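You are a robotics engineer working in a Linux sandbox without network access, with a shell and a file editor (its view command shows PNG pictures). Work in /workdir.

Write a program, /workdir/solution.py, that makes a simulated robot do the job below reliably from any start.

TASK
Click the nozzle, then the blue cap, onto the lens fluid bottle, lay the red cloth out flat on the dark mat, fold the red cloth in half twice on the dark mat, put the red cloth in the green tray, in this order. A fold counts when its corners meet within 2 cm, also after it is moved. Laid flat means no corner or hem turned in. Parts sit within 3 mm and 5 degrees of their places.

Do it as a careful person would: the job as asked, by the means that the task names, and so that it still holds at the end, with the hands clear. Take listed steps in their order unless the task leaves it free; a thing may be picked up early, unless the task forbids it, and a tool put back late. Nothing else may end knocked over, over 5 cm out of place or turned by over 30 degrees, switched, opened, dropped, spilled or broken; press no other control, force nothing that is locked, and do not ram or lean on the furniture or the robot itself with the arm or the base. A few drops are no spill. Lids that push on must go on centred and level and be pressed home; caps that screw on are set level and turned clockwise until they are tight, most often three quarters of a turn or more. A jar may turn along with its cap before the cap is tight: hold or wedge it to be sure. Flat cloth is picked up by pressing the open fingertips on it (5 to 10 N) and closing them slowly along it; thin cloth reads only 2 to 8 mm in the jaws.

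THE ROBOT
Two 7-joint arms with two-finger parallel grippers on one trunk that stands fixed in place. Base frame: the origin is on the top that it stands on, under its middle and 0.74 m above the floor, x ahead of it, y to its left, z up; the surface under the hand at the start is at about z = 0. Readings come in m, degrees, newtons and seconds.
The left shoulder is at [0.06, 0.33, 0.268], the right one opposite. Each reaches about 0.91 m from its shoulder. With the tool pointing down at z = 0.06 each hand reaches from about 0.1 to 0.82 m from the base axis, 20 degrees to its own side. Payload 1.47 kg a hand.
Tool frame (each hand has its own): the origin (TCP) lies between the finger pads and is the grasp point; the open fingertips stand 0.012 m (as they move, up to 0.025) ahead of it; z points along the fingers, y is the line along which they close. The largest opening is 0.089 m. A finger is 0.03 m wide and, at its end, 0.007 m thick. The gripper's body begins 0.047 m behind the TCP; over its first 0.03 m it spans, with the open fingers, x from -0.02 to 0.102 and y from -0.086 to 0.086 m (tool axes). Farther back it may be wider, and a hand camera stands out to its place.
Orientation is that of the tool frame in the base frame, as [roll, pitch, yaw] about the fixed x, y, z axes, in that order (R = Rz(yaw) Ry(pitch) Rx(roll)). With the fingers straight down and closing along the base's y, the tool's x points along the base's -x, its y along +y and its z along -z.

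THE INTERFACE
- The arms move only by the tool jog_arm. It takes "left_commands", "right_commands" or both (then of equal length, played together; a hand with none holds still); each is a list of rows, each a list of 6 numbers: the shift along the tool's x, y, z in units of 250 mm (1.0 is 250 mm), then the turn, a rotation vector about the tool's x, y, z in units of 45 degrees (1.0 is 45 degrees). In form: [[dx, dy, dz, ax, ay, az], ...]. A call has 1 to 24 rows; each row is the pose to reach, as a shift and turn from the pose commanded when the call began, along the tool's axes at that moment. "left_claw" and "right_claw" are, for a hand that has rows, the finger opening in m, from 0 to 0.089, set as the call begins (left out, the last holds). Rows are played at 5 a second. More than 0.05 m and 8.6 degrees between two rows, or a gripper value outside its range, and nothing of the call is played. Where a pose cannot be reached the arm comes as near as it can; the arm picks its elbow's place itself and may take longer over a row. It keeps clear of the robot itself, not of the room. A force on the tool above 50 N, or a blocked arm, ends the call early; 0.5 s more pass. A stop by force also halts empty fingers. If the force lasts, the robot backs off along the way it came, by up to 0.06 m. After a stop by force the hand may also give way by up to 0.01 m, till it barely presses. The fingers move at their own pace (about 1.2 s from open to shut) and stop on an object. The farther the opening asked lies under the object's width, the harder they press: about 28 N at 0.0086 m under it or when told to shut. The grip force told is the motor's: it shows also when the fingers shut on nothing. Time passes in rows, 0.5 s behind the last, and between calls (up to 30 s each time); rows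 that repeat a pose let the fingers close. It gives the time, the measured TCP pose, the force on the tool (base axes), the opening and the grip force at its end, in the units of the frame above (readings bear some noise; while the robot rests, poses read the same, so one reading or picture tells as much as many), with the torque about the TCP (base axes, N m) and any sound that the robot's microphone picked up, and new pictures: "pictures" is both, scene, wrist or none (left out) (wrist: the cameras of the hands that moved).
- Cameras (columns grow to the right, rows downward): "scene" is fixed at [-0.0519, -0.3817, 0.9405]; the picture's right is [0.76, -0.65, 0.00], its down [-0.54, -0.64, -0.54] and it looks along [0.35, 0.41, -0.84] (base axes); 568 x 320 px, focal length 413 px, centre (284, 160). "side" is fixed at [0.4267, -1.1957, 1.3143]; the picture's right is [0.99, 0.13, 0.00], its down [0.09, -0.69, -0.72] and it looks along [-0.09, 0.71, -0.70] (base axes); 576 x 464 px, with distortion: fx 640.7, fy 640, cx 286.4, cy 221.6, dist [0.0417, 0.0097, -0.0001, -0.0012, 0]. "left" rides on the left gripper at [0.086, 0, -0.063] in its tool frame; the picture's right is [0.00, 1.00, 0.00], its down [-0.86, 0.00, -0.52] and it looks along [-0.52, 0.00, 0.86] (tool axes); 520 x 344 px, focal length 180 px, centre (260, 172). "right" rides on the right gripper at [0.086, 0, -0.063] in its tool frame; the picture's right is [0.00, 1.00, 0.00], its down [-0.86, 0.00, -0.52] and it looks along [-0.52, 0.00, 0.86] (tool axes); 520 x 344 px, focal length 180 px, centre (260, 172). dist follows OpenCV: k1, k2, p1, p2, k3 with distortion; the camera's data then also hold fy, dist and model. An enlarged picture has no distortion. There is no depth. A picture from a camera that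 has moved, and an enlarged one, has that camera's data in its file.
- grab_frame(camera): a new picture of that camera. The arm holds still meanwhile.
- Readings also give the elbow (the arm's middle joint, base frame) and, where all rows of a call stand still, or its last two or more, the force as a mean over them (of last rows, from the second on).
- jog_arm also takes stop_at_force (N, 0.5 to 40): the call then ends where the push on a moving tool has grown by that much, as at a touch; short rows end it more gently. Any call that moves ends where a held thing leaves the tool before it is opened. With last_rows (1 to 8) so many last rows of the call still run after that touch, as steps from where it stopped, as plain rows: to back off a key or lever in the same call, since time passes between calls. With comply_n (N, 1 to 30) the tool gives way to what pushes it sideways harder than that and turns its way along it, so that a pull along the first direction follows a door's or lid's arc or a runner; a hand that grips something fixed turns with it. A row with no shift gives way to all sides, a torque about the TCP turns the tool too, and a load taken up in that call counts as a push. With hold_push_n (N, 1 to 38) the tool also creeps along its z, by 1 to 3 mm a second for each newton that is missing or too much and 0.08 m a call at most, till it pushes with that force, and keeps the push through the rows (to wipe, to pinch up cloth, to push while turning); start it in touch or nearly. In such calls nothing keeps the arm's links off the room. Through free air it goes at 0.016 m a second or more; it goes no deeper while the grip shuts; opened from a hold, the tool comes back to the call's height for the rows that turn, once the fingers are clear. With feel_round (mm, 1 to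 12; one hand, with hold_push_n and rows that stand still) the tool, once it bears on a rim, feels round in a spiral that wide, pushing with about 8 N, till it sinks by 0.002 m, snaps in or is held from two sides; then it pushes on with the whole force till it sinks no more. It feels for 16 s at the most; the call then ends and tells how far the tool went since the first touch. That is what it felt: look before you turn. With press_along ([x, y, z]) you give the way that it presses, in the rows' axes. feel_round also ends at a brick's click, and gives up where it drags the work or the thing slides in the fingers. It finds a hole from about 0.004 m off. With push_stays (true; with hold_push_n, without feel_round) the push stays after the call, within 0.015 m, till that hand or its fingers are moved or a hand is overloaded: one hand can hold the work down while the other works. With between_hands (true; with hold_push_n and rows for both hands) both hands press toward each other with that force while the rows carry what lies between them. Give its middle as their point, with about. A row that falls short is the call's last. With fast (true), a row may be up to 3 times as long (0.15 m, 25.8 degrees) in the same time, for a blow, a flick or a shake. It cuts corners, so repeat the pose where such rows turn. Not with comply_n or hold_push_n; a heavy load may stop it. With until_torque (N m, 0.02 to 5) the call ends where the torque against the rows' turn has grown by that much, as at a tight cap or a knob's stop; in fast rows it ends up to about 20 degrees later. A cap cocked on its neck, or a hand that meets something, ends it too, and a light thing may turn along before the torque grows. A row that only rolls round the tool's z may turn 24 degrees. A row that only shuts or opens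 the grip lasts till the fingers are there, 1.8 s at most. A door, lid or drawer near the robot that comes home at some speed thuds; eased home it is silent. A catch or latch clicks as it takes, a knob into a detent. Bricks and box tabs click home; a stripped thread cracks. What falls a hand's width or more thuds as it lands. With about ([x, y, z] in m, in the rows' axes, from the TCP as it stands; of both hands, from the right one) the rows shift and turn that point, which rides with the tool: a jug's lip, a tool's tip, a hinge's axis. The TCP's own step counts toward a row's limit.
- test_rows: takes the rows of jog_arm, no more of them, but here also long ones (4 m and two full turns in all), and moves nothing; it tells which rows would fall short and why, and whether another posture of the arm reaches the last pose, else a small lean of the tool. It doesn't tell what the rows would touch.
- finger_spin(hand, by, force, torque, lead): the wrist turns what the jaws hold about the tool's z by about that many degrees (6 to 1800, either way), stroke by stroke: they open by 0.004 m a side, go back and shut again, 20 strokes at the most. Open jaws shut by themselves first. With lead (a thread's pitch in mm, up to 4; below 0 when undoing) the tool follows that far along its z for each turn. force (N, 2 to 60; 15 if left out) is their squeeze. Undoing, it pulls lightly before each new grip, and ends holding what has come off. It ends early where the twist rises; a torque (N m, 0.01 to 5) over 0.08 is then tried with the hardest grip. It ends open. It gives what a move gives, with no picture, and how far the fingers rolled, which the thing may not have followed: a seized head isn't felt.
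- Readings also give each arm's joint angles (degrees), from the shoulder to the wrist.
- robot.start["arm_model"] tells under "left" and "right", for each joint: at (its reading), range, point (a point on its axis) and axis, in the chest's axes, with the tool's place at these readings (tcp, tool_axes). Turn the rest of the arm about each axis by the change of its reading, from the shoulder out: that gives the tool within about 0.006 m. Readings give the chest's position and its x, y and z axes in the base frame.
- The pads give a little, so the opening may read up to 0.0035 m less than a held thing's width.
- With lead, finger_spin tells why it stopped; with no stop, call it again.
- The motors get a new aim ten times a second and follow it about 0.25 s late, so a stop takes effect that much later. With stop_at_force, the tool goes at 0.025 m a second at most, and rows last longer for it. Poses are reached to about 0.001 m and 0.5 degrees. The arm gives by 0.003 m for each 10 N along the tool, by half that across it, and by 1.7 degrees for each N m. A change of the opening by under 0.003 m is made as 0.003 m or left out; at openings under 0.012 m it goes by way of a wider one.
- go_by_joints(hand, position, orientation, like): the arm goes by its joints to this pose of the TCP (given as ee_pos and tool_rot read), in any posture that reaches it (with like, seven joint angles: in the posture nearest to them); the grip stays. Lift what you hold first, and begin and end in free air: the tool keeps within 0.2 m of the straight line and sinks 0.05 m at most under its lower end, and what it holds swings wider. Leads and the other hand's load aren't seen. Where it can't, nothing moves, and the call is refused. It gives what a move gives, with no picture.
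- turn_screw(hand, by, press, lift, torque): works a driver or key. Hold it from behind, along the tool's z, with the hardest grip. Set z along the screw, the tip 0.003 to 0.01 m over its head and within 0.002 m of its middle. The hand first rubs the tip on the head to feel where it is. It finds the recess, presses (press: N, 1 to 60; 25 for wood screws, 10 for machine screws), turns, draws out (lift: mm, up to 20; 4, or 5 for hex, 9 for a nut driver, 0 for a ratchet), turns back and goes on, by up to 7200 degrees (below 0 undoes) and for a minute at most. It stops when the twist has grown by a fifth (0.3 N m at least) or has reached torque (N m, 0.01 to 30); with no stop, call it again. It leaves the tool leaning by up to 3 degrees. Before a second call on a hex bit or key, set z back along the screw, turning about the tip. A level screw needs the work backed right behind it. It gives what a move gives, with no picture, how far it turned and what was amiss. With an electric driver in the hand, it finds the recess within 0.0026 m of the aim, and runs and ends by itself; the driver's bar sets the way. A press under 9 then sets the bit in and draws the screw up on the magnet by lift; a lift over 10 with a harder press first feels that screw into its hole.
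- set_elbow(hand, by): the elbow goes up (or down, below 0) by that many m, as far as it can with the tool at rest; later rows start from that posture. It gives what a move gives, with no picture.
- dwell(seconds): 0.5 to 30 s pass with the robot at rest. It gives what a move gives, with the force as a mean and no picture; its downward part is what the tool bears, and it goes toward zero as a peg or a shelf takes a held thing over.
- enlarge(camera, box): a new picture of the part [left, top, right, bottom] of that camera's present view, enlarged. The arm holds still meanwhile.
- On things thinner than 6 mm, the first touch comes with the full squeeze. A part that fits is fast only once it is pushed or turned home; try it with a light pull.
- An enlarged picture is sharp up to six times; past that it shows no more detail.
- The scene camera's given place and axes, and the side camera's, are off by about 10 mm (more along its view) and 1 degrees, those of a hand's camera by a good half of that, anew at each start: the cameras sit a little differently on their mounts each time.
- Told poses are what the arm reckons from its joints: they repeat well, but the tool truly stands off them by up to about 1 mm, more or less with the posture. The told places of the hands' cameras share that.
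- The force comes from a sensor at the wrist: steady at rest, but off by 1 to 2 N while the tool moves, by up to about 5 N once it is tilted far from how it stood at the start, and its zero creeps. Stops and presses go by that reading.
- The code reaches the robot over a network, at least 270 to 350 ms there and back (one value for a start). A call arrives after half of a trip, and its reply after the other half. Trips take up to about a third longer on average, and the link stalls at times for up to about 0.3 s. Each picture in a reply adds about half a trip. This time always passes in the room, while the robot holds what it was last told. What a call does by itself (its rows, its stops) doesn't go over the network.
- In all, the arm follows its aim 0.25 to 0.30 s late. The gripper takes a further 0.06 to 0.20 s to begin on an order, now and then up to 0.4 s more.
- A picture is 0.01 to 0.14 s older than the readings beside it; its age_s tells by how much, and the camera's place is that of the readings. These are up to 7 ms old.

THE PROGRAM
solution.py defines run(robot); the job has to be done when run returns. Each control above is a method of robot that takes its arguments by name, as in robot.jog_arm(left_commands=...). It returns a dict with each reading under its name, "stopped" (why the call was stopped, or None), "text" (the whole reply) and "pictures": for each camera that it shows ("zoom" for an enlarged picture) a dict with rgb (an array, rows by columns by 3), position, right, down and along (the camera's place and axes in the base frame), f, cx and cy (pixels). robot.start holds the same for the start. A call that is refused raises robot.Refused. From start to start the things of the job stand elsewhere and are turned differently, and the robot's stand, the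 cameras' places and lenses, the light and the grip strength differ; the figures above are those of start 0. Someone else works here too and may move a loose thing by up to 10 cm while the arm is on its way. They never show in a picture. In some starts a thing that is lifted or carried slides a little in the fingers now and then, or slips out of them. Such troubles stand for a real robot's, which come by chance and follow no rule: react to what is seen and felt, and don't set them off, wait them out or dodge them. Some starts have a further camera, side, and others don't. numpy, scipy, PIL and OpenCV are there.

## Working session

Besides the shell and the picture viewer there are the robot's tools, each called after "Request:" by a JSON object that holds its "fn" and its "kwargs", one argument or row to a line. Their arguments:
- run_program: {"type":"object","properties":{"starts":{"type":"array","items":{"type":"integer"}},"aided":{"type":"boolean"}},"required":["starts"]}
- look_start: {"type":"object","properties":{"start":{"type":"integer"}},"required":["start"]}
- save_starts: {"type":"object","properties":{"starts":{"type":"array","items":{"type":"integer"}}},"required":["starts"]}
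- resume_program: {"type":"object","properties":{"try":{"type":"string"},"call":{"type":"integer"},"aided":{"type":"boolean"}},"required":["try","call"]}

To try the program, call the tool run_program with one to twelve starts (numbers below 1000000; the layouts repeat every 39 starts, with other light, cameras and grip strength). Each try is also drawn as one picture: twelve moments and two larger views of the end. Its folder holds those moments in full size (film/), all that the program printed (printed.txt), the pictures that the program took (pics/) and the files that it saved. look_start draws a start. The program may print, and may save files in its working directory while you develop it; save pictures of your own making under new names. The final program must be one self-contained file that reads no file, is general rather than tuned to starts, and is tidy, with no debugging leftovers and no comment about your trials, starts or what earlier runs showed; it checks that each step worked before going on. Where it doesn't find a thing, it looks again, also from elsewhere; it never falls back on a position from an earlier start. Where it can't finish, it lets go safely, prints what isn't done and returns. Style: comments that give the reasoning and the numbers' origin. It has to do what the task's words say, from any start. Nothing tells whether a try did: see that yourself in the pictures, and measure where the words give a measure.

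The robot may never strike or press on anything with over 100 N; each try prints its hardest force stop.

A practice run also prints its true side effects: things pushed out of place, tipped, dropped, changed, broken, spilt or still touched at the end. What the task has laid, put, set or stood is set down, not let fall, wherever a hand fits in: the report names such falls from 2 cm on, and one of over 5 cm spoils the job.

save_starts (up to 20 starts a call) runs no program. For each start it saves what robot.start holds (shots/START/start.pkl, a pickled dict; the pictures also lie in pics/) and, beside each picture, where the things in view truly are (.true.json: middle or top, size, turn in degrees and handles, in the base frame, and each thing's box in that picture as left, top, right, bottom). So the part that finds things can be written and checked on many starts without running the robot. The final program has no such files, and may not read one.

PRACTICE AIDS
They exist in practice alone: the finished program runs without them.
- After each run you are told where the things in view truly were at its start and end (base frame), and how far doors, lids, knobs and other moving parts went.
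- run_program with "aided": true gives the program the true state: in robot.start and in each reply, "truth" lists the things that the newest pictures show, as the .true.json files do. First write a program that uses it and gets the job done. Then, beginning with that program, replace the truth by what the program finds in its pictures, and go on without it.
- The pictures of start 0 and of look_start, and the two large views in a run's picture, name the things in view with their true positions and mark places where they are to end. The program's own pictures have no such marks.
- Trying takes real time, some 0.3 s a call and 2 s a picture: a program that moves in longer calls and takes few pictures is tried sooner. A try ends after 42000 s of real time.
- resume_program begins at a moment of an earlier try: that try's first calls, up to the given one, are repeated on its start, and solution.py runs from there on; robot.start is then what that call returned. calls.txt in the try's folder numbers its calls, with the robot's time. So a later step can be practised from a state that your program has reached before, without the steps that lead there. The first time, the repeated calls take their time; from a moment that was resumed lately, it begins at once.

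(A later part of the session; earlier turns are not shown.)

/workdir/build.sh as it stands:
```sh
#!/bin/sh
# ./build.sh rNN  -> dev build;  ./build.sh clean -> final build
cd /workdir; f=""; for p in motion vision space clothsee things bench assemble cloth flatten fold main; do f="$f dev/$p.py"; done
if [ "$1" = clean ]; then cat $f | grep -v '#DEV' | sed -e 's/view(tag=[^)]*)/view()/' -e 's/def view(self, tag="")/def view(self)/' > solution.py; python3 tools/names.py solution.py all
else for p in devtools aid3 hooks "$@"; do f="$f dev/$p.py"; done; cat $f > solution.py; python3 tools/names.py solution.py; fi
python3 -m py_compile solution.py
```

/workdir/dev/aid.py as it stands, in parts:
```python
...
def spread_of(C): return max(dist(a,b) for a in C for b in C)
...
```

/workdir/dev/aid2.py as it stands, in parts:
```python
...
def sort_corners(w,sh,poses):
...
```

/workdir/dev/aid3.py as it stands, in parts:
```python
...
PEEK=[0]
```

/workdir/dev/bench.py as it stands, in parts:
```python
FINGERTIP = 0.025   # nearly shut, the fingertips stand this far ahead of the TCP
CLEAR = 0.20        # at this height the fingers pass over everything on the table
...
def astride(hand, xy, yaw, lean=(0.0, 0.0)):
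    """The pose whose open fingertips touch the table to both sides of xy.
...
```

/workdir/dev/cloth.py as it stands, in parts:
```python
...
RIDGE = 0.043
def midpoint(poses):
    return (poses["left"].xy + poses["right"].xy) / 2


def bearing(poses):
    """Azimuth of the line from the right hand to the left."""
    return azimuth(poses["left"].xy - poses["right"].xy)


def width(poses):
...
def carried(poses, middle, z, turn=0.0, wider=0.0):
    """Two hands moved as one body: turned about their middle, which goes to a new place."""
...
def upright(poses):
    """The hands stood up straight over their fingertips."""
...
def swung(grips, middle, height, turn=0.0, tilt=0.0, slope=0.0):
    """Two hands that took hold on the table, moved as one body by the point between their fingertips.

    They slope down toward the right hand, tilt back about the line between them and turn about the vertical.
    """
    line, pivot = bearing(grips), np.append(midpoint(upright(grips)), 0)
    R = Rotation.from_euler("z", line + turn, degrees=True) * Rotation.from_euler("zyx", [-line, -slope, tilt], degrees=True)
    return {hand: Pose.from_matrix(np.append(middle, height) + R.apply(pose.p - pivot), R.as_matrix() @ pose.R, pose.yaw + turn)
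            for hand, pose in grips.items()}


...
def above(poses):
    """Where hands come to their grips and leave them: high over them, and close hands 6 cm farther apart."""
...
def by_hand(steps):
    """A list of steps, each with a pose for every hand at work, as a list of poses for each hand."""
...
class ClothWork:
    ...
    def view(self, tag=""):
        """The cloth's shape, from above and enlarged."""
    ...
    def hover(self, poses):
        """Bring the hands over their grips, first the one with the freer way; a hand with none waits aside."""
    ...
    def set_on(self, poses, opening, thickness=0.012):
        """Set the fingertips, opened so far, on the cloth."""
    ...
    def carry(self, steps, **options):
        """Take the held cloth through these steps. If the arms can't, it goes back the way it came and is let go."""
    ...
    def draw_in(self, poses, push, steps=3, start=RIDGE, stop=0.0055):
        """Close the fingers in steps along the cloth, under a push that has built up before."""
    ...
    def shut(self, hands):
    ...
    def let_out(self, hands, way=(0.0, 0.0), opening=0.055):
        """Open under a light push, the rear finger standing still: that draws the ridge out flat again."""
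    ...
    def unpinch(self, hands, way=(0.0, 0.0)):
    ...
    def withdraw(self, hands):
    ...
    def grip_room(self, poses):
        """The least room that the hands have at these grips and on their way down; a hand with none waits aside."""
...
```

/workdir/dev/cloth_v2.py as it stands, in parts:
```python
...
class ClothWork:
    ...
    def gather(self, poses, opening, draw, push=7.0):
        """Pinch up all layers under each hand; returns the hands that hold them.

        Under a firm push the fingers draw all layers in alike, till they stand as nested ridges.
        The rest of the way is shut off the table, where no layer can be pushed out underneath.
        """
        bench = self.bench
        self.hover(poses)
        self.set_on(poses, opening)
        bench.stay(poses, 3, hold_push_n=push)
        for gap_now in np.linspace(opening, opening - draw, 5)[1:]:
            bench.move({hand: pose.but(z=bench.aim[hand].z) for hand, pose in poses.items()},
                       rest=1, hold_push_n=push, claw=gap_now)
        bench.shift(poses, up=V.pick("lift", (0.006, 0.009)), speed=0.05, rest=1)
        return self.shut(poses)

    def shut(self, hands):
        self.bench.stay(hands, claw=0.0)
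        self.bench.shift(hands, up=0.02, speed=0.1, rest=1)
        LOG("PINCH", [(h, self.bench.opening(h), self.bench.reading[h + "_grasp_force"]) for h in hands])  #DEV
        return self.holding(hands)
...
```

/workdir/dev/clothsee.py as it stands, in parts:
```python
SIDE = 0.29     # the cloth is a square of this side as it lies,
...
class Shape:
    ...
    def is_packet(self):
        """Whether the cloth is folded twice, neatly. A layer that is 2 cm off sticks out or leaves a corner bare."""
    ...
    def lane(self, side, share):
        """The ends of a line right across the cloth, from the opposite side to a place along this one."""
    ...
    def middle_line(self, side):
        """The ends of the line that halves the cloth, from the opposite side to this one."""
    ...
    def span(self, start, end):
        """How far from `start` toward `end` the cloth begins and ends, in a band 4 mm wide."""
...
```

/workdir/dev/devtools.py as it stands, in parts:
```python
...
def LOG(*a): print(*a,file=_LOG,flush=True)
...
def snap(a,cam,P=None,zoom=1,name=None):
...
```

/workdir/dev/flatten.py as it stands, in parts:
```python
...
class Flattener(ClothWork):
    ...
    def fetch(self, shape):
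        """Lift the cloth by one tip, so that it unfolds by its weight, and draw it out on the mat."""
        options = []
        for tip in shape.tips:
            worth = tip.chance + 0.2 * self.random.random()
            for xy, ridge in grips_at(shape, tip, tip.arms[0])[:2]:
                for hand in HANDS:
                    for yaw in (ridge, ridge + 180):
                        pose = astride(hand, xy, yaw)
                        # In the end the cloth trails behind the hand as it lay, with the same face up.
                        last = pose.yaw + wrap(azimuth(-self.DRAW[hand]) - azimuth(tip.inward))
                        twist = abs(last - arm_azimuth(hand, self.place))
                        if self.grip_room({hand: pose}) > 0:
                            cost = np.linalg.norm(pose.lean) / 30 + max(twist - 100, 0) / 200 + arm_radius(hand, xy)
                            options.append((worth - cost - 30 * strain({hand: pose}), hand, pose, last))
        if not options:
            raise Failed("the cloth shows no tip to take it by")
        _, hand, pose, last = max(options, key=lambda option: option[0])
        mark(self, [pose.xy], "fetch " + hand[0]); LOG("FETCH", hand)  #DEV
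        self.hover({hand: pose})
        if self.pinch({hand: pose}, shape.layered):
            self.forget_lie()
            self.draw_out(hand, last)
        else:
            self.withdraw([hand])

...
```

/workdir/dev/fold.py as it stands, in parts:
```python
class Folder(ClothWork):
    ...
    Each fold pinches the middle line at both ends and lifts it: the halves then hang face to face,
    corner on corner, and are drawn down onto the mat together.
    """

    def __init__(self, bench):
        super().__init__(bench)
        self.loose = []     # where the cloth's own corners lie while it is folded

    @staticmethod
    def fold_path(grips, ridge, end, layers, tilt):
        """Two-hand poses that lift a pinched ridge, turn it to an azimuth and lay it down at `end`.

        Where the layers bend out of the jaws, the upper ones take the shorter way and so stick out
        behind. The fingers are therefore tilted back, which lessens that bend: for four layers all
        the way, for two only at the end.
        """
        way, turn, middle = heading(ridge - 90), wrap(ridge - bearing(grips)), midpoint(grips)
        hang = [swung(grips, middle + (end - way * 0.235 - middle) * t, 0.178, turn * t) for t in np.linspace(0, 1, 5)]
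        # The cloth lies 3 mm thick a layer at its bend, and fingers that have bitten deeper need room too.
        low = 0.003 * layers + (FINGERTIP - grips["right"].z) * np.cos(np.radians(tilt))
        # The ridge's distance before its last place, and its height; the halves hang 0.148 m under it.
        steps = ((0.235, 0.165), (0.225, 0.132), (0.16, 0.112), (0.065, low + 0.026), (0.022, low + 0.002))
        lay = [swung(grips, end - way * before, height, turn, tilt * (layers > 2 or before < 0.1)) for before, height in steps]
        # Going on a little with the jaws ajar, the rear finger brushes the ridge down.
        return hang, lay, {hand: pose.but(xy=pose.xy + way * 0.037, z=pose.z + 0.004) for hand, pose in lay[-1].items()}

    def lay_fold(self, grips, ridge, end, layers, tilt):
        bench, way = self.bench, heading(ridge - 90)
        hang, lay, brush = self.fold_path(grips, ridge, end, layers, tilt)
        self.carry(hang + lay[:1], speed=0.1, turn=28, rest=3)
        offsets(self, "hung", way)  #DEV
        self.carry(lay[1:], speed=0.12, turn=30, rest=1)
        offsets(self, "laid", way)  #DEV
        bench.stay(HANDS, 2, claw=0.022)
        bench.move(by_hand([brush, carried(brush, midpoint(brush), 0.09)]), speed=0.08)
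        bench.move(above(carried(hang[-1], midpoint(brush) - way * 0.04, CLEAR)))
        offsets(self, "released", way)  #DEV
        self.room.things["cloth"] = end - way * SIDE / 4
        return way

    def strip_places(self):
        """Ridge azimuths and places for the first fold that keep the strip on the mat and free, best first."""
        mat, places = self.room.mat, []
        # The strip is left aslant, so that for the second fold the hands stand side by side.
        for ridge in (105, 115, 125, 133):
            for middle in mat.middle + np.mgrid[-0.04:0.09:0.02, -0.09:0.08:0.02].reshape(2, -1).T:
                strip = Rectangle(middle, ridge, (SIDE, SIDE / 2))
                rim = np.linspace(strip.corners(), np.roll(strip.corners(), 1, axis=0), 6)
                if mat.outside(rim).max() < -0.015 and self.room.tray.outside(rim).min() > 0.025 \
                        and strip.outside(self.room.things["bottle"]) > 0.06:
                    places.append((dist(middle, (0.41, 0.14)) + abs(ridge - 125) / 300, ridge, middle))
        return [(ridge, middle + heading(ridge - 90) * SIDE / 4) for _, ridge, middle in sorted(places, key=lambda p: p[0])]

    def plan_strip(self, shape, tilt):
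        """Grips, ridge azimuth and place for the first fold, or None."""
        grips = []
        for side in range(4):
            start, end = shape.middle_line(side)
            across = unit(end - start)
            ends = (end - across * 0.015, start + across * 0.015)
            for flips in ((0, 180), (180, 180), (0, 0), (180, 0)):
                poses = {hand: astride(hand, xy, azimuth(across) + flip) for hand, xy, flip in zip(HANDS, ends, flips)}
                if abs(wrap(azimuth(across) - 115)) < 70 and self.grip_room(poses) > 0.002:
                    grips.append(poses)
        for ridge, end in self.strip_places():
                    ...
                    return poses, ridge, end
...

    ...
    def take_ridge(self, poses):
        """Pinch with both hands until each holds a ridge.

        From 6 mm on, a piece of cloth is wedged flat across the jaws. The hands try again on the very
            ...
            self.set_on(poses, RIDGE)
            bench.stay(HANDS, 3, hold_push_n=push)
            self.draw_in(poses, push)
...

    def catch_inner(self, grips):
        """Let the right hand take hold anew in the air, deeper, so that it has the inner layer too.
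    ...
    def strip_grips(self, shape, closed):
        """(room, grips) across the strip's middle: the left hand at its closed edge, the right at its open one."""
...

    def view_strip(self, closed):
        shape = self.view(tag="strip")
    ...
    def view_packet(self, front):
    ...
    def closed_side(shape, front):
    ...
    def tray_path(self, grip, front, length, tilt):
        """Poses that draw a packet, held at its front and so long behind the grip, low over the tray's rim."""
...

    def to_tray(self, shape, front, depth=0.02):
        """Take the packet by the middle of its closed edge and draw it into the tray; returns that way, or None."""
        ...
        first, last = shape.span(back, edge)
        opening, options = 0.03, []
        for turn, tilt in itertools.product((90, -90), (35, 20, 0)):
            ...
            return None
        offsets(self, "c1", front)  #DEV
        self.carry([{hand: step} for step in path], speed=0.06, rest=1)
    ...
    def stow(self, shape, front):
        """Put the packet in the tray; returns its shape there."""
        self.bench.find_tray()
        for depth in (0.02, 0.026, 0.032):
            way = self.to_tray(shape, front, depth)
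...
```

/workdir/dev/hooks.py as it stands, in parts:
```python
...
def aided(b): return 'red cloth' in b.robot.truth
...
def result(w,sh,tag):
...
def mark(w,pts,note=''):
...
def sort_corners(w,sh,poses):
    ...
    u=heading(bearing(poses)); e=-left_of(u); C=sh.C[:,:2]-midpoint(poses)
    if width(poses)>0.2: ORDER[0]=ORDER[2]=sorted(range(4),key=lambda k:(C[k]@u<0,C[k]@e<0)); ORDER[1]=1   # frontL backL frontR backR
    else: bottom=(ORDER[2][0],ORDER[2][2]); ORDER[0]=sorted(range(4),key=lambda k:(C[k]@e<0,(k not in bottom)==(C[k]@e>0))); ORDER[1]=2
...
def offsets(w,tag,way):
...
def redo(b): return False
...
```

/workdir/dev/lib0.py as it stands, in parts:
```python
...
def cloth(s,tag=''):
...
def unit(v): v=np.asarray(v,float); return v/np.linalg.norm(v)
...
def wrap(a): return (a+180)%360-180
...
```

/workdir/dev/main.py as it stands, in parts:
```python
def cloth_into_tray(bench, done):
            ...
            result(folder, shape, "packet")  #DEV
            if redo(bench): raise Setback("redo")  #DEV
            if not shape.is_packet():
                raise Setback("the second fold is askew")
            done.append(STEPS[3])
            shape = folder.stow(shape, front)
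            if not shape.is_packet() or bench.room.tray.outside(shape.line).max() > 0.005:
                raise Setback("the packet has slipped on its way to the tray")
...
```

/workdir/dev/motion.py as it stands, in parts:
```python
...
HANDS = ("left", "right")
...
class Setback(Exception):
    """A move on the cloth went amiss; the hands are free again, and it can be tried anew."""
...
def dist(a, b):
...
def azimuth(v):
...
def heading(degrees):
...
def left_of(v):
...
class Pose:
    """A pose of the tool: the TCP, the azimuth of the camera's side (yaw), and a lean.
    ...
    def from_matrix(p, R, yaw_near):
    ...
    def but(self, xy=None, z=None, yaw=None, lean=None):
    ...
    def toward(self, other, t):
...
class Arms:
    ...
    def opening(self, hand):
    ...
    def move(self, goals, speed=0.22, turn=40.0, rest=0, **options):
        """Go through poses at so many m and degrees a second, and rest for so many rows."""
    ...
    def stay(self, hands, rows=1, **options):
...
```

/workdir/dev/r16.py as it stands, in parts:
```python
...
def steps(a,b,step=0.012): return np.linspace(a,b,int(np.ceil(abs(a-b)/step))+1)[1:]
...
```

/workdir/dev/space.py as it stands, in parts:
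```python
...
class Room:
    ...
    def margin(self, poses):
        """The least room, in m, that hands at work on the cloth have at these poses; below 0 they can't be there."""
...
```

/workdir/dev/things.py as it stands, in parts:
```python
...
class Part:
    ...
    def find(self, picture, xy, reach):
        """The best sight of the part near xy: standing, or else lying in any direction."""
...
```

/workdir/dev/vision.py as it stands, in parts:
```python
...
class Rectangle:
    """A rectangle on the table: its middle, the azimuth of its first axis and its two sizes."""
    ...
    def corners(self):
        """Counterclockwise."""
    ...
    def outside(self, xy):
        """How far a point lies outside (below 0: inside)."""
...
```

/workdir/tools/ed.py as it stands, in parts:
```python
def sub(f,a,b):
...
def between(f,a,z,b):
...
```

```bash
cd /workdir && cat dev/space.py dev/bench.py dev/devtools.py
```

```text
def body(hand, pose):
    """Balls (x, y, z, radius) that cover the arm at this pose, with its elbow up.

    The hand's sizes are those told for the gripper and its camera; upper arm (0.298 m) and forearm
    (0.351 m) come from the arm model.
    """
    R, shoulder = pose.R, SHOULDER[hand]
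    own = np.array([[0, 0, 0.005, 0.025], [0, 0.055, -0.055, 0.032], [0, -0.055, -0.055, 0.032],
                    [0.075, 0.025, -0.075, 0.035], [0.075, -0.025, -0.075, 0.035],
                    [0, 0, -0.09, 0.05], [0, 0, -0.14, 0.05], [0, 0, -0.19, 0.05], [0, 0, -0.25, 0.055]])
    flange = pose.p - 0.247 * R[:, 2] - shoulder
    wrist = flange - 0.076 * unit(flange - R[:, 2] * (flange @ R[:, 2]))
    span = np.linalg.norm(wrist)
    along = (0.298 ** 2 - 0.351 ** 2 + span ** 2) / (2 * span)
    up = unit(np.array([0, 0, span ** 2]) - wrist * wrist[2])
    elbow = wrist / span * along + up * np.sqrt(max(0.298 ** 2 - along ** 2, 0))
    links = np.vstack([np.linspace(wrist, elbow, 7), np.linspace(elbow, 0 * elbow, 6)[1:]]) + shoulder
    # The links are 0.12 m thick, and the robot keeps 0.04 m more away from its shoulders.
    radii = np.r_[np.full(6, 0.06), np.linspace(0.06, 0.10, 6)]
    return np.vstack([np.c_[pose.p + own[:, :3] @ R.T, own[:, 3]], np.c_[links, radii]])


def gap(balls, others):
    between = np.linalg.norm(balls[:, None, :3] - others[None, :, :3], axis=2)
    return float((between - balls[:, None, 3] - others[None, :, 3]).min())


def post(xy, height, radius):
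    return np.array([[xy[0], xy[1], z, radius] for z in np.arange(0, height + 0.001, radius)])


class Room:
    """What is known of the table: the mat, the tray and the places of the small things."""

    def __init__(self):
        self.mat = self.tray = None
        self.things = {}
        self.ridge = 0.0022     # what a ridge of one layer of cloth reads in the jaws, until the first fold tells

    def rim(self):
        """Balls that cover the tray's rim."""
        corners = self.tray.corners()
        points = np.linspace(corners, np.roll(corners, 1, axis=0), 12).reshape(-1, 2)
        return np.c_[points, np.full((len(points), 2), TRAY_HEIGHT / 2)]

    def before_wall(self, balls):
        """A wall stands 10 cm behind the mat, and further right a window sill juts out to 6 cm."""
        free = np.where(balls[:, 1] - balls[:, 3] < self.mat.middle[1] - 0.1, 0.055, 0.085)
        return float((self.mat.middle[0] + self.mat.size[0] / 2 + free - balls[:, 0] - balls[:, 3]).min())

    def off_wall(self, hand, pose):
        """The pose, leant back about the fingertips as far as the arm's reach and the wall ask for."""
        for lean in range(0, 36, 3):
            leant = within_reach(hand, pose.but(lean=pose.lean + (lean, 0)))
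            leant = leant.but(xy=pose.xy - FINGERTIP * (leant.R - pose.R)[:2, 2])
            if self.before_wall(body(hand, leant)) > 0.003:
                break
        return leant

    def arm_room(self, hand, pose):
        """How far, in m, an arm at this pose is from the ends of its joints, the wall and the robot's posts."""
        own = body(hand, pose)
        return min(0.645 - stretch(hand, pose), stretch(hand, pose) - 0.138,
                   (168 - abs(pose.yaw - arm_azimuth(hand, pose.xy))) / 1000, self.before_wall(own),
                   gap(own[:9], np.vstack([post((0, 0), 0.3, 0.035), post(SHOULDER[hand], 0.27, 0.065)])))

    def margin(self, poses):
        """The least room, in m, that hands at work on the cloth have at these poses; below 0 they can't be there."""
        balls = {hand: body(hand, pose) for hand, pose in poses.items()}
        room = [gap(*balls.values())] if len(balls) == 2 else []
        for hand, pose in poses.items():
            room += [self.arm_room(hand, pose), arm_radius(hand, pose.xy) - 0.15,
                     gap(balls[hand], post(self.things["bottle"], 0.08, 0.026)) - 0.01]
            if pose.z < 0.055:
                room += [abs(self.tray.outside(pose.xy)) - 0.025, gap(balls[hand][1:9], self.rim())]
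        return min(room)

FINGERTIP = 0.025   # nearly shut, the fingertips stand this far ahead of the TCP
CLEAR = 0.20        # at this height the fingers pass over everything on the table
NEAR = 0.42         # this near its shoulder a hand can swing and turn clear of the wall
# Views of the table before the robot (hand, place and height of the camera, yaw), each wrist turned three ways.
SURVEY = (("right", (0.36, 0.0), 0.36, -80), ("right", (0.26, -0.03), 0.40, 10), ("right", (0.28, 0.03), 0.42, 100),
          ("left", (0.38, 0.18), 0.45, 0), ("left", (0.36, 0.12), 0.36, -100), ("left", (0.38, 0.25), 0.40, 90))


def drawn_in(hand, pose):
    return pose.but(xy=SHOULDER[hand][:2] + NEAR * heading(arm_azimuth(hand, pose.xy)), z=min(pose.z, 0.35), lean=(0, 0))


def by_fingertips(hand, xy, yaw, lean=(0.0, 0.0)):
    """The pose whose shut fingertips touch the table at xy."""
    pose = within_reach(hand, Pose(xy, FINGERTIP, wrist_yaw(hand, xy, yaw), lean))
    return pose.but(xy=pose.xy - FINGERTIP * pose.R[:2, 2])


def astride(hand, xy, yaw, lean=(0.0, 0.0)):
    """The pose whose open fingertips touch the table to both sides of xy.

    For reach it may only lean along the gap between them, or one finger would stay in the air. It
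    then stands on the fingers' rear corners, 15 mm from their middle, so it goes forward for that.
    """
    yaw = wrist_yaw(hand, xy, yaw)
    for more in sorted(range(-39, 40, 3), key=abs):
        pose = Pose(xy + heading(yaw) * np.clip(more / 600, -0.01, 0.01), FINGERTIP, yaw, lean + heading(yaw) * more)
        pose = pose.but(xy=pose.xy - FINGERTIP * pose.R[:2, 2])
        if 0.148 < stretch(hand, pose) < 0.635:
            return pose
    return Pose(xy, FINGERTIP, yaw, lean)


class Bench(Arms):
    """The arms with their cameras, and what they have found out about the table."""

    def __init__(self, robot):
        super().__init__(robot)
        self.room = Room()
        self.mounts = {hand: np.zeros(6) for hand in HANDS}
        # Where a hand waits: high, on its own side, out of the other hand's way and view.
        self.parking = {"left": Pose((0.26, 0.48), 0.28, 10), "right": Pose((0.33, -0.27), 0.30, 0)}

    def go(self, hand, pose):
        """Take an empty hand to a pose high over the table, with its fingers open. True if it got there."""
        if self.aim[hand].z < CLEAR - 0.01 or self.opening(hand) < OPEN - 0.005:
            self.move({hand: self.aim[hand].but(z=max(CLEAR, self.aim[hand].z))}, claw=OPEN)
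        stops = [pose]
        if self.room.mat is not None and self.arc_room(hand, self.aim[hand], pose) < 0.02:
            stops = [drawn_in(hand, end) for end in (self.aim[hand], pose) if arm_radius(hand, end.xy) > NEAR + 0.01] + stops
        for stop in stops:
            try:
                if not self.swing(hand, stop):
                    return False
            except self.robot.Refused:
                if self.room.mat is None or self.room.before_wall(body(hand, within_reach(hand, stop))) > 0:
                    self.move({hand: within_reach(hand, stop)}, rest=1, stop_at_force=15)
        return dist(self.aim[hand].p, pose.p) < 0.015

    def arc_room(self, hand, a, b):
        """Going by its joints, a hand swings round its shoulder; how far from the wall does it stay at the least?"""
        radius = max(arm_radius(hand, a.xy), arm_radius(hand, b.xy))
        bearings = np.linspace(arm_azimuth(hand, a.xy), arm_azimuth(hand, b.xy), 9)
        poses = [a.toward(b, t).but(xy=SHOULDER[hand][:2] + radius * heading(bearing))
                 for t, bearing in zip(np.linspace(0, 1, 9), bearings)]
        return min(self.room.before_wall(body(hand, pose)[:9]) for pose in poses)

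    def park(self, hand):
        if dist(self.aim[hand].p, self.parking[hand].p) > 0.01:
            self.go(hand, self.parking[hand])

    def picture(self, hand):
        """A new picture. The camera's told place strays from the told tool by a millimetre, so it is worked out anew."""
        data = self.note(self.robot.grab_frame(camera=hand))["pictures"][hand]
        pose = self.measured(hand)
        return Picture({**data, "position": pose.p + pose.R @ CAMERA_IN_TOOL}, self.mounts[hand])

    def close_up(self, hand, picture, points, border=8):
        """An enlarged picture of the part of the present view that holds these points."""
        pixels = picture.project(points)
        low = np.maximum(pixels.min(axis=0) - border, 0)
        high = np.minimum(pixels.max(axis=0) + border, picture.rgb.shape[1::-1])
        box = [int(edge) for edge in (*low, *high)]
        data = self.robot.enlarge(camera=hand, box=box)["pictures"]["zoom"]
        return Picture({**data, "position": picture.data["position"]}, self.mounts[hand])

    def look(self, hand, xy, height, yaw):
        if self.room.mat is not None:
            # The walls behind the mat and to its left leave no room to look from farther out.
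            xy = np.minimum(xy, self.room.mat.middle + (0.17, 0.25))
        # Nor can the arm fold up so far as to look down close by its shoulder.
        xy = xy + heading(arm_azimuth(hand, xy)) * max(0.2 - arm_radius(hand, xy), 0)
        self.park(OTHER[hand])
        self.go(hand, camera_over(hand, xy, height, yaw))
        return self.picture(hand)

    def survey(self):
        """Find the mat and the tray, and calibrate both hand cameras on the mat's edges."""
        self.park("left")
        views = []
        for aside in (0.0, -0.06, 0.06):
            for hand, (x, y), height, yaw in SURVEY:
                views.append((hand, self.look(hand, (x, y + aside), height, yaw).data))
            mat = find_mat([Picture(data) for _, data in views])
            if mat is not None:
                mounts, mat, error = calibrate(views, mat)
                LOG("CALIB", error, mat.middle, mat.size, mounts)  #DEV
                if error < 0.6 and dist(mat.size, MAT_SIZE) < 0.015:
                    self.mounts, self.room.mat = mounts, mat
                    self.parking["left"] = Pose((0.26, max(0.48, mat.middle[1] + 0.36)), 0.28, 10)
                    return self.find_tray()
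        raise Failed("the dark mat is nowhere in sight")

    def find_tray(self):
        """Look for the tray beside the mat, and measure it from straight above."""
        mat = self.room.mat
        around = mat.middle + (0.1, -0.35) if self.room.tray is None else self.room.tray.middle
        for turn in (0, 0, -30, 30, 0):
            tray = spot_tray(self.look("right", around, 0.42, turn), mat)
            if tray is None:
                around = around + (-0.06, turn / 200)
            elif dist(tray.middle, around) < 0.07 and np.abs(tray.size - TRAY_SIZE).max() < 0.012:
                self.room.tray = Rectangle(tray.middle, tray.yaw, (TRAY_SIZE, TRAY_SIZE))
                LOG("TRAY", tray.middle, tray.yaw, tray.size, tr(self, "green tray"))  #DEV
                return
            else:
                around = np.minimum(tray.middle, mat.middle + 0.2)
        # With the cloth over its rim the tray can't be measured, and its last place stands.
        if self.room.tray is None:
            raise Failed("the green tray is nowhere in sight")

    def touch(self, hand, pose, thickness=0.012):
        """Lower the hand at this place until the fingertips meet what lies there, no thicker than told."""
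        # The force reading wavers while the tool moves, so a stop in mid-air is no touch.
        for _ in range(3):
            self.move({hand: pose.but(z=FINGERTIP - 0.02)}, speed=0.025, stop_at_force=3)
            if self.aim[hand].z < FINGERTIP + thickness:
                return True
        return False

    def shift(self, hands, by=(0.0, 0.0), up=0.0, **options):
        return self.move({hand: self.aim[hand].but(xy=self.aim[hand].xy + by, z=self.aim[hand].z + up)
                          for hand in hands}, **options)

    def rise(self, hands, z=CLEAR, **options):
        return self.move({hand: within_reach(hand, self.aim[hand].but(z=z)) for hand in hands}, **options)

# ---------------------------------------------------------------- dev only
import time, json, pickle, traceback
np.set_printoptions(precision=4, suppress=True, linewidth=200)
_LOG=open('log.txt','w'); _T0=time.time()
def LOG(*a): print(*a,file=_LOG,flush=True)
def extra(r):
    return ' / '.join(l for l in r['text'].split('\n') if not l.startswith(('time','left_','right_','chest')) and 'joints allow' not in l)
class Spy:
    """wraps robot: logs each call, keeps truth"""
    def __init__(s,robot):
        s._r=robot; s.start=robot.start; s.Refused=robot.Refused; s.truth={}; s.n=0; s._t(robot.start)
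    def _t(s,r):
        for t in r.get('truth') or []: s.truth[t['name']]=t
    def __getattr__(s,name):
        f=getattr(s._r,name)
        def g(**kw):
            r=f(**kw); s._t(r); s.n+=1
            if name in ('jog_arm','go_by_joints','dwell','set_elbow'):
                hs=[h for h in HANDS if h+'_commands' in kw or kw.get('hand')==h] or HANDS
                o={k:v for k,v in kw.items() if not k.endswith('commands') and k not in ('like','orientation','position')}
                LOG(f"  #{s.n} {name} t{r['time']} real{time.time()-_T0:.0f}",o,*[f"| {h[0]} n{len(kw.get(h+'_commands',[]))} {r[h+'_ee_pos']} F{r[h+'_contact_force']} w{r[h+'_grip_width']} g{r[h+'_grasp_force']} J{[round(j) for j in r[h+'_joint angles']]}" for h in hs],extra(r)[:260])
            return r
        return g
def truecloth(a,tag=''):
    a.note(a.robot.grab_frame(camera='scene')) if 'red cloth' not in a.robot.truth or tag!='nopic' else None
    t=a.robot.truth['red cloth']; LOG(tag,'CLOTH',t['own_corners'],'open',t['lies_open'],'top',t['top_z']); return np.array(t['own_corners'])
def project(pic,P):
    d=np.asarray(P,float)-pic['position']; z=d@pic['along']
    return np.stack([pic['cx']+pic['f']*(d@pic['right'])/z, pic['cy']+pic['f']*(d@pic['down'])/z],-1)
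def snap(a,cam,P=None,zoom=1,name=None):
    pic=a.note(a.robot.grab_frame(camera=cam))['pictures'][cam]
    if P is not None:
        u,v=project(pic,P); H,W=pic['rgb'].shape[:2]; w,h=W/zoom,H/zoom
        l=np.clip(u-w/2,0,W-w); t=np.clip(v-h/2,0,H-h)
        pic=a.robot.enlarge(camera=cam,box=[int(l),int(t),int(l+w),int(t+h)])['pictures']['zoom']
    if name: cv2.imwrite(f'v_{name}.png',pic['rgb'][:,:,::-1])
    return pic
def variant(robot):
    return int(abs(robot.start['right_ee_pos'][0]*1e4+robot.start['left_ee_pos'][1]*1e4))
```

```bash
cd /workdir && cat > dev/r35.py <<'EOF'
RESUME='051_start10'
def fixed(w,tag,P,cam='scene',zoom=3):
    pic=snap(w.bench,cam,P,zoom); PEEK[0]+=1; cv2.imwrite(f'p_{PEEK[0]:03d}_{tag}.jpg',pic['rgb'][:,:,::-1])
def one(grip,line,xy,height,turn=0,tilt=0,slope=0):
    pivot=np.append((grip.p+FINGERTIP*grip.R[:,2])[:2],0)
    R=Rotation.from_euler("z",line+turn,degrees=True)*Rotation.from_euler("zyx",[-line,-slope,tilt],degrees=True)
    return Pose.from_matrix(np.append(xy,height)+R.apply(grip.p-pivot),R.as_matrix()@grip.R,grip.yaw+turn)
def lag(fo,hand,tag,line):
    b=fo.bench; C=corners(b); tip=b.aim[hand].p+FINGERTIP*b.aim[hand].R[:,2]; D=(C-tip)*1000
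    f=lambda v:' '.join('%4.0f'%x for x in v)
    LOG('ST %-8s way %s | u %s | z %s | spread %.0f w %.0f'%(tag,f(D[:,:2]@heading(line-90)),f(D[:,:2]@heading(line)),f(D[:,2]),1000*spread_of(C),b.opening(hand)*1e4))
LAYS={'A':((0.30,0.215),(0.29,0.185),(0.22,0.16)),'B':((0.30,0.215),(0.29,0.175),(0.20,0.165)),'C':((0.26,0.215),(0.25,0.19),(0.19,0.13))}
def experiment(fo,closed,s):
    b=fo.bench; shape=fo.view(tag='strip'); hand=s.get('hand','right')
    room,poses=fo.strip_grips(shape,closed); e=heading(bearing(poses)-90)
    ORDER[2]=sorted(range(4),key=lambda k:((shape.C[k,:2]-midpoint(poses))@e<0,shape.C[k,2])); sort_corners(fo,shape,poses)
    hem,edge=shape.middle_line(fo.closed_side(shape,closed)); line=azimuth(edge-hem); at=edge-heading(line)*s.get('inset',0.015)
    grip=astride(hand,at,line); G={hand:grip}; LOG('ST grip',at,line,grip.lean,fo.grip_room(G))
    fo.hover(G); fo.set_on(G,RIDGE); b.stay(G,3,hold_push_n=7); fo.draw_in(G,7); fo.shut(G)
    slope=s.get('slope',50); tilt=s.get('tilt',40)
    def go(steps,**k):
        b.move({hand:steps},**k); x=dist(b.aim[hand].p,steps[-1].p); r=min(fo.room.margin({hand:x}) for x in steps)
        if x>0.002 or r<0: LOG('ST short %.0f room %.0f'%(1000*x,1000*r))
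    go([one(grip,line,at,0.003+0.06*np.sin(np.radians(45*t)),0,0,45*t) for t in (0.5,1)]+[one(grip,line,at,0.225,0,0,slope)],speed=0.1,turn=25,rest=2); lag(fo,hand,'up',line)
    if b.opening(hand)<0.0006: return
    L=s.get('line',70); way=heading(L-90); turn=L-line; end=np.array(s.get('end',(0.50,0.10)))
    for w in s['do'].split():
        if w=='FX': fixed(fo,'fx',np.array([*b.aim[hand].xy,b.aim[hand].z/2]))
        elif w[0]=='S': slope=float(w[1:])
        elif w[0]=='T': tilt=float(w[1:])
        elif w[0]=='H':
            a,h=LAYS[w[1]][0]; go([one(grip,line,end-way*a,h+0.01,turn,0,slope),one(grip,line,end-way*a,h,turn,tilt,slope)],speed=0.12,turn=30,rest=3); lag(fo,hand,w,L)
        elif w[0]=='L':
            P=[one(grip,line,end-way*a,h,turn,tilt,slope) for a,h in LAYS[w[1]][1:]]+[one(grip,line,end-way*0.09,0.055,turn-22,tilt/2+20,slope/2),one(grip,line,end-way*0.022,0.014,turn-45,40,0)]
            go(P,speed=0.12,turn=30,rest=1); lag(fo,hand,w,L)
        elif w=='UP': go([one(grip,line,end-way*0.04,0.06,turn-22,20,slope/2),one(grip,line,end-way*0.07,0.13,turn,0,slope),one(grip,line,end-way*0.12,0.225,turn,0,slope)],speed=0.12,turn=30,rest=1)
        elif w=='REL':
            front=heading(L-135); p=P[-1].but(xy=P[-1].xy+front*0.037,z=P[-1].z+0.004)
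            b.stay([hand],2,claw=0.022); b.move({hand:[p,p.but(z=0.09)]},speed=0.08); lag(fo,hand,'released',L-45); fo.withdraw([hand])
            fo.room.things['cloth']=end-way*0.1; sh=fo.view(tag='packet'); result(fo,sh,'packet')
EOF
./build.sh r35 res2 && echo "do='T0 HA FX LA UP T40 HA LA UP T20 HB LB REL'" > queue.txt
```

```text
(no output)
```

Request:
{"fn": "resume_program", "kwargs": {
  "try": "051_start10",
  "call": 119,
  "aided": true
}}

```text
start 10: the program ran to its end; ended at 331 s after 43 calls; force stops 0; side effects: none; picture: runs/076_start10/film.png
truly, at the start (base frame, m): lens fluid bottle middle [0.244, -0.098, 0.037], turned -67.0 degrees; white dropper nozzle middle [0.056, -0.167, 0.014], turned -65.0 degrees; blue dropper cap middle [0.172, -0.03, 0.01], turned 47.0 degrees; red cloth middle [0.238, -0.243, 0.017], its own corners [[0.153, -0.178, 0.005], [0.189, -0.248, 0.001], [0.229, -0.37, 0.001], [0.372, -0.255, 0.001]], 31% lying open; dark mat top [0.355, 0.23, 0.0], turned 90.0 degrees; cloth tray top [0.526, -0.136, 0.004], turned -94.0 degrees; pegged wooden platter middle [0.255, -0.57, 0.019], turned -90.0 degrees; iron carousel foot middle [0.265, -0.825, 0.042], turned -90.0 degrees; red spindle knob middle [0.07, -0.665, 0.01], turned 90.0 degrees; grey lens cup middle [0.07, -0.755, 0.011], turned 90.0 degrees; brass collar middle [0.07, -0.585, 0.004], turned 90.0 degrees; green tray middle [0.526, -0.136, 0.011], turned -94.0 degrees; nylon glide ring middle [0.07, -0.495, 0.006], turned 90.0 degrees; yellow-taped lens middle [0.265, -0.99, 0.024], turned -70.0 degrees; blue-taped lens middle [0.165, -0.99, 0.029], turned -80.0 degrees
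truly, at the end (base frame, m): lens fluid bottle middle [0.244, -0.098, 0.037], turned -67.0 degrees; white dropper nozzle middle [0.056, -0.167, 0.014], turned -65.0 degrees; blue dropper cap middle [0.172, -0.03, 0.01], turned 47.0 degrees; red cloth middle [0.396, 0.137, 0.003], its own corners [[0.306, 0.18, 0.002], [0.303, 0.174, 0.004], [0.3, 0.155, 0.007], [0.308, 0.17, 0.001]], 28% lying open; dark mat top [0.355, 0.23, 0.0], turned 90.0 degrees; cloth tray top [0.526, -0.136, 0.004], turned -94.0 degrees; green tray middle [0.526, -0.136, 0.011], turned -94.0 degrees; pegged wooden platter middle [0.255, -0.57, 0.019], turned -90.0 degrees
do='T0 HA FX LA UP T40 HA LA UP T20 HB LB REL'
P26! t329
```

```bash
cd /workdir && grep -E '^(ST|OFF|STAGE|PINCH)' runs/076_start10/log.txt; python3 tools/sheet.py 2 500 runs/076_start10/p_*.jpg runs/076_start10/v_*packet.jpg
```

```text
OFF before 2 e [149, 142, -149, -144] u [-70, -72, -71, -69]
ST grip [0.4201 0.1884] 36.59807129977432 [0. 0.] 0.06664077445090999
PINCH [('right', 0.0034, 7.0)]
ST up       way   -5    6  -33  -12 | u   12    5   -1    8 | z -190 -185 -182 -185 | spread 39 w 34
ST HA       way    3   12  -24   -6 | u   10    5   -3    8 | z -190 -186 -185 -186 | spread 36 w 30
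ST LA       way -188 -181 -185 -186 | u   -2   -9  -13   -4 | z  -10  -13   -6  -10 | spread 12 w 30
ST HA       way   -7  -14  -38  -17 | u    0   -8   -5   -0 | z -191 -186 -178 -187 | spread 34 w 30
ST LA       way -189 -182 -184 -188 | u    4  -12  -18   -3 | z  -12  -13   -6  -10 | spread 23 w 30
ST HB       way    3   -2  -30   -7 | u   13    4   -5    7 | z -192 -188 -183 -190 | spread 39 w 30
ST LB       way -188 -182 -185 -188 | u   10    0  -17    2 | z  -12  -13   -7   -9 | spread 27 w 30
ST released way -176 -166 -156 -172 | u -126 -129 -142 -132 | z  -69  -70  -64  -67 | spread 26 w 220
STAGE packet spread 26 False box [159.3 162. ] miss 14.2
```

View /workdir/views/s.png

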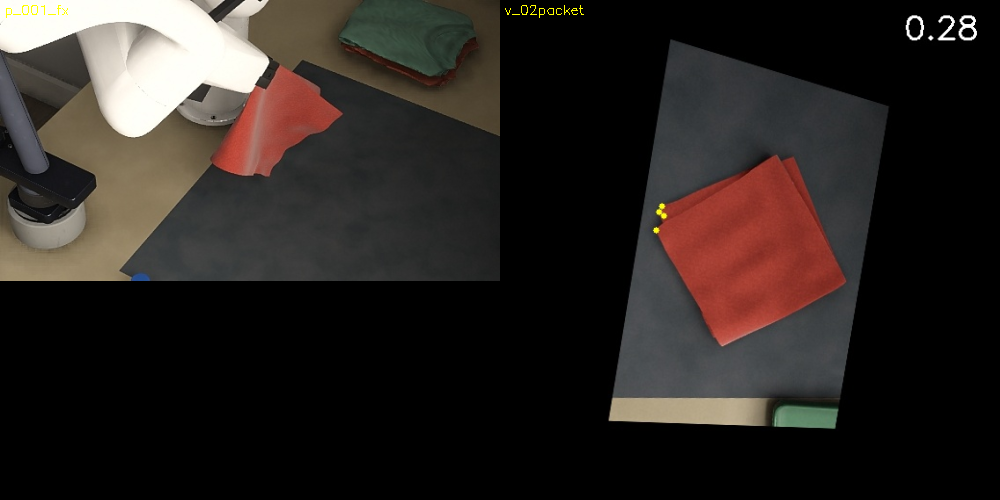

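```bash
cd /workdir && cp dev/fold.py dev/fold_v14.py && cp dev/cloth.py dev/cloth_v9.py && cp dev/main.py dev/main_v4.py && cat tools/ed.py && cat > /tmp/e.py <<'EOF'
exec(open('/workdir/tools/ed.py').read())
sub('cloth','''    return (poses["left"].xy + poses["right"].xy) / 2
''','''    return np.mean([pose.xy for pose in poses.values()], axis=0)
''')
sub('cloth','''    """Azimuth of the line from the right hand to the left."""
''','''    """Azimuth of the line from the right hand to the left; for one hand, that of the ridge in its jaws."""
    if len(poses) == 1:
        return next(iter(poses.values())).yaw
''')
sub('cloth','''    """Two hands that took hold on the table, moved as one body by the point between their fingertips.

    They slope down toward the right hand, tilt back about the line between them and turn about the vertical.
''','''    """Hands that took hold of a ridge on the table, moved as one body by the middle of their fingertips.

    The ridge slopes down toward its right end, tilts back about its level line and turns about the vertical.
''')
between('fold','    def catch_inner(self','    def view_strip(self','''    @staticmethod
    def packet_path(grip, line, end):
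        """Poses that lift the cloth by its middle, turn it to an azimuth and lay it down with that point at `end`."""
        way, turn, middle = heading(line - 90), wrap(line - bearing(grip)), midpoint(upright(grip))
        # The ridge slopes as it rises, until the four corners hang straight under the fingers.
        rise = [swung(grip, middle, height, slope=slope) for height, slope in ((0.026, 22), (0.045, 45))]
        hang = [swung(grip, middle + (end - way * 0.28 - middle) * t, 0.222, turn * t, slope=50) for t in (0, 0.5, 1)]
        # The distance before the last place, the height (the corners hang 0.19 m under the fingers), and
        # how far the hand has come round to lay the ridge level.
        steps = ((0.268, 0.185, 0), (0.198, 0.16, 0), (0.068, 0.055, 0.5), (0, 0.014, 1))
        lay = [swung(grip, end - way * before, height, turn - 45 * share, 40 * share, 50 * (1 - share))
               for before, height, share in steps]
        brush = {hand: pose.but(xy=pose.xy + heading(line - 135) * 0.037, z=pose.z + 0.004) for hand, pose in lay[-1].items()}
        return rise + hang, lay, brush

    def packet_places(self):
        """Azimuths and places for the second fold, best first: the packet should face a free way to the tray."""
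        mat, tray, bottle, options = self.room.mat, self.room.tray, self.room.things["bottle"], []
        for ridge in range(-20, 50, 5):
            front, way = heading(ridge - 90), heading(ridge - 45)
            for middle in mat.middle + np.mgrid[-0.10:0.14:0.03, -0.15:0.12:0.03].reshape(2, -1).T:
                packet, course = Rectangle(middle, ridge, (SIDE / 2, SIDE / 2)), azimuth(tray.middle - middle)
                run, route = np.linspace(middle - way * 0.2, middle, 6), np.linspace(middle, tray.middle, 12)
                if mat.outside(packet.corners()).max() > -0.015 or tray.outside(middle + front * SIDE / 4) < 0.09 \\
                        or mat.outside(run[0]) > 0 or np.linalg.norm(run - bottle, axis=1).min() < 0.145:
                    continue
                near = np.linalg.norm(route - bottle, axis=1).min()
                cost = abs(wrap(course - azimuth(front))) + 0.5 * abs(wrap(course - tray.yaw, 90)) \\
                    + 40 * dist(middle, tray.middle) + 2000 * max(0, 0.14 - near)
                options.append((cost, ridge + 45, middle + way * 0.088))
        return [option[1:] for option in sorted(options, key=lambda option: option[0])]

    def plan_packet(self, grips):
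        """The best place for the second fold that one of these grips can reach, as (grip, azimuth, place)."""
        grips = [grip for grip in grips if self.grip_room(grip) > 0]
        for line, end in self.packet_places():
            for grip in grips:
                hang, lay, brush = self.packet_path(grip, line, end)
                if all(self.room.margin({**self.bench.parking, **step}) > 0.005 for step in [brush] + lay + hang):
                    LOG("PACKET", list(grip), line, end, "from %.0f" % bearing(grip))  #DEV
                    return grip, line, end
        raise Setback("the hands have no room for the second fold")

    def lay_packet(self, grip, line, end):
        """Hang the cloth from the hand that holds its middle and lay it down; returns the direction of the new fold."""
        bench, way = self.bench, heading(line - 90)
        hang, lay, brush = self.packet_path(grip, line, end)
        self.carry(hang, speed=0.1, turn=25, rest=3)
        lag(self, grip, "hung", line)  #DEV
        self.carry(lay, speed=0.12, turn=30, rest=1)
        lag(self, grip, "laid", line)  #DEV
        bench.stay(grip, 2, claw=0.022)
        bench.move(by_hand([brush, carried(brush, midpoint(brush), 0.09)]), speed=0.08)
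        bench.move(above(carried(upright(brush), end - way * 0.02, CLEAR)))
        lag(self, grip, "free", line)  #DEV
        self.room.things["cloth"] = end - way * 0.088
        return heading(line - 135)

    def fold_again(self, shape, closed):
        """Fold the strip to a packet; returns the direction of the new fold, or None if the grip was poor.

        Only the middle of the strip's closed edge is held, which is the middle of the whole cloth. All four
        corners are equally far from it, so they hang together, and both layers sag alike.
        """
        hem, edge = shape.middle_line(self.closed_side(shape, closed))
        across = unit(edge - hem)
        grip, line, end = self.plan_packet([{hand: astride(hand, edge - across * 0.015, azimuth(across))} for hand in HANDS[::-1]])
        mark(self, [p.xy for p in grip.values()], "fold2"); sort_corners(self, shape, grip)  #DEV
        return self.lay_packet(grip, line, end) if self.take_ridge(grip) else None

    def lay_again(self, shape, front):
        """Take a packet up by the corner at which it was held, and lay it down anew."""
        corner = max(shape.corners, key=lambda corner: corner @ (front + left_of(front)))
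        front = unit(np.diff(shape.lane(self.closed_side(shape, front), 0.5), axis=0)[0])
        start = corner - left_of(front) * 0.017 - front * 0.05
        xy = start + front * (shape.span(start, start + front)[1] - 0.017)
        grip, line, end = self.plan_packet([{hand: astride(hand, xy, azimuth(front) + 90)} for hand in HANDS[::-1]])
        (hand, pose), = grip.items()
        mark(self, [xy], "again")  #DEV
        return self.lay_packet(grip, line, end) if self.scoop(hand, astride(hand, xy, pose.yaw, -front * 10), front) else front

    def scoop(self, hand, shut, front):
        """Take all layers at a closed edge. One finger stands off the cloth and scoops the edge up against the other."""
        bench, opening = self.bench, 0.03
        pose = shut.but(xy=shut.xy + front * (opening - 0.0055) / 2)
        self.hover({hand: pose})
        self.set_on({hand: pose}, opening, 0.018)
        bench.stay([hand], 2, hold_push_n=4)
        for share in (0.5, 1.0):
            bench.move({hand: pose.toward(shut, share).but(z=bench.aim[hand].z)},
                       rest=1, hold_push_n=4, claw=opening - share * (opening - 0.0055))
        held = self.shut([hand])
        if not held:
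            self.unpinch([hand])
        return bool(held)

''')
sub('fold','''        """Pinch with both hands until each holds a ridge.
''','''        """Pinch until each of these hands holds a ridge.
''')
between('fold','''            bench.stay(HANDS, 3, hold_push_n=push)''','''    @staticmethod
    def packet_path''','''            bench.stay(poses, 3, hold_push_n=push)
            self.draw_in(poses, push)
            if len(self.shut(poses)) < len(poses):
                push = min(push + 4, 15)
            elif max(map(bench.opening, poses)) < 0.006:
                return True
            self.let_out(poses, opening=RIDGE + 0.004)
        self.withdraw(poses)
        return False

''')
between('fold','''        opening, options = 0.03, []''','''        offsets(self, "c1", front)''','''        options = []
        for turn, tilt in itertools.product((90, -90), (35, 20, 0)):
            pose = astride(hand, back + front * (last - depth), azimuth(front) + turn, -front * 10)
            path, way = self.tray_path(pose, front, (pose.xy - back) @ front - first, tilt)
            room = min(self.room.margin({hand: step}) for step in [pose] + path)
            options.append((min(room, 0.003) + room / 100 + tilt / 20000, room, pose, path, way))
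        _, room, pose, path, way = max(options, key=lambda option: option[0])
        mark(self, [pose.xy], "carry"); LOG("CARRY room %.3f" % room, "lean", path[-1].lean); offsets(self, "c0", front)  #DEV
        if room < -0.005 or not self.scoop(hand, pose, front):
            return None
''')
sub('fold','def to_tray(self, shape, front, depth=0.02)','def to_tray(self, shape, front, depth)')
sub('fold','for depth in (0.02, 0.026, 0.032):','for depth in (0.017, 0.023, 0.029):')
sub('main','''            if redo(bench): raise Setback("redo")  #DEV
            if not shape.is_packet():
''','''            for count in range(RELAYS):
                if shape.is_packet() and not FORCE: break
                front = folder.lay_again(shape, front)
                shape = folder.view_packet(front)
                result(folder, shape, "packet")  #DEV
            if not shape.is_packet() and not FORCE:
''')
sub('main','''            if not shape.is_packet() or bench''','''            if FORCE: return  #DEV
            if not shape.is_packet() or bench''')
sub('hooks','''    if width(poses)>0.2:''','''    if len(poses)==2:''')
open('/workdir/dev/hooks.py','a').write('''RELAYS=2; FORCE=False
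def lag(fo,grip,tag,line):
    b=fo.bench; hand,=grip
    if not aided(b): return
    C=corners(b); D=(C-C.mean(axis=0))*1000; f=lambda v:' '.join('%3.0f'%x for x in v)
    LOG('ST %-5s way %s | u %s | z %s | spread %2.0f w %.0f'%(tag,f(D[:,:2]@heading(line-90)),f(D[:,:2]@heading(line)),f(D[:,2]),1000*spread_of(C),b.opening(hand)*1e4))
''')
EOF
python3 /tmp/e.py; echo "UNTIL=520; FORCE=True" > dev/r36.py; ./build.sh r36
# which starts flattened quickly, by layout
python3 - <<'EOF'
import glob,re,collections
D=collections.defaultdict(list)
for f in sorted(glob.glob('/workdir/runs/0[4-7]*_start*/log.txt')):
    t=open(f).read()
    if 'CALIB' not in t: continue
    s=int(re.search(r'start(\d+)',f)[1]); i=t.find('STAGE flat')
    L=re.findall(r'LOOK \d+ flat call \d+ t ([\d.]+)',t[:i] if i>0 else t)
    if not L: continue
    D[s%39].append((s,len(L) if i>0 else -len(L)))
for k in sorted(D): print(k,[n for s,n in D[k]],sorted({s for s,n in D[k]}))
EOF
```

```text
def sub(f,a,b):
    f='/workdir/dev/'+f+'.py'; s=open(f).read(); assert s.count(a)==1,(f,a,s.count(a)); open(f,'w').write(s.replace(a,b))
def between(f,a,z,b):
    f='/workdir/dev/'+f+'.py'; s=open(f).read(); i=s.index(a); j=s.index(z,i) if z else len(s); open(f,'w').write(s[:i]+b+s[j:])
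0 [12, 4] [0]
1 [9, 6, 8, 8, 6] [1]
2 [-16, 5, 6, 5, 5] [2]
3 [7, -15, 6, 9, 21, -19] [3]
4 [12, 7, 9, -27, -30, 15] [4]
5 [-20, -35, 6] [5]
6 [12, 7, 7, 6, -18] [6]
7 [10, 5, 8, 7, 5, 14] [7]
8 [5, 14, 5, 8] [8]
9 [6, 5, 4, -28, 5] [9]
10 [7, 5, 4, 4] [10]
11 [8, 6, 9, 6, 5] [11]
12 [5, -15, -17, -31, 16] [12]
13 [3, -34, -28, 8] [13]
14 [9, 5, 17, 5, 4] [14]
15 [11, 6, 5, 7, 12] [15]
16 [6, 10] [16]
17 [9, 16, 10] [17]
18 [16, 7, 7, 5] [18]
19 [9, 14, 8, 8, 4, 10] [19]
20 [6, 15, 13] [20]
21 [5, 11, 15, 7] [21]
22 [8, -15, -17, -23] [22]
23 [-15, 11, -26] [23]
24 [5] [24]
25 [10, 9, -28] [25]
26 [5, 6, 10, 8] [26]
27 [6, 8] [27]
28 [15, -17, 7] [28]
29 [8] [29]
30 [8] [30]
31 [-20] [31]
```

```bash
cd /workdir && cat > dev/r37.py <<'EOF'
RESUME='051_start10'
def experiment(fo,closed,s):
    b=fo.bench; shape=fo.view_strip(closed); e=heading(azimuth(closed)-90)
    ORDER[2]=sorted(range(4),key=lambda k:((shape.C[k,:2]-shape.middle)@e<0,shape.C[k,2]))
    front=fo.fold_again(shape,closed); shape=fo.view_packet(front); result(fo,shape,'packet')
    for k in range(s.get('n',1)):
        front=fo.lay_again(shape,front); shape=fo.view_packet(front); result(fo,shape,'packet')
    if s.get('tray'): fo.stow(shape,front)
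EOF
./build.sh r37 res2 && echo "n=1,tray=1" > queue.txt
```

```text
(no output)
```

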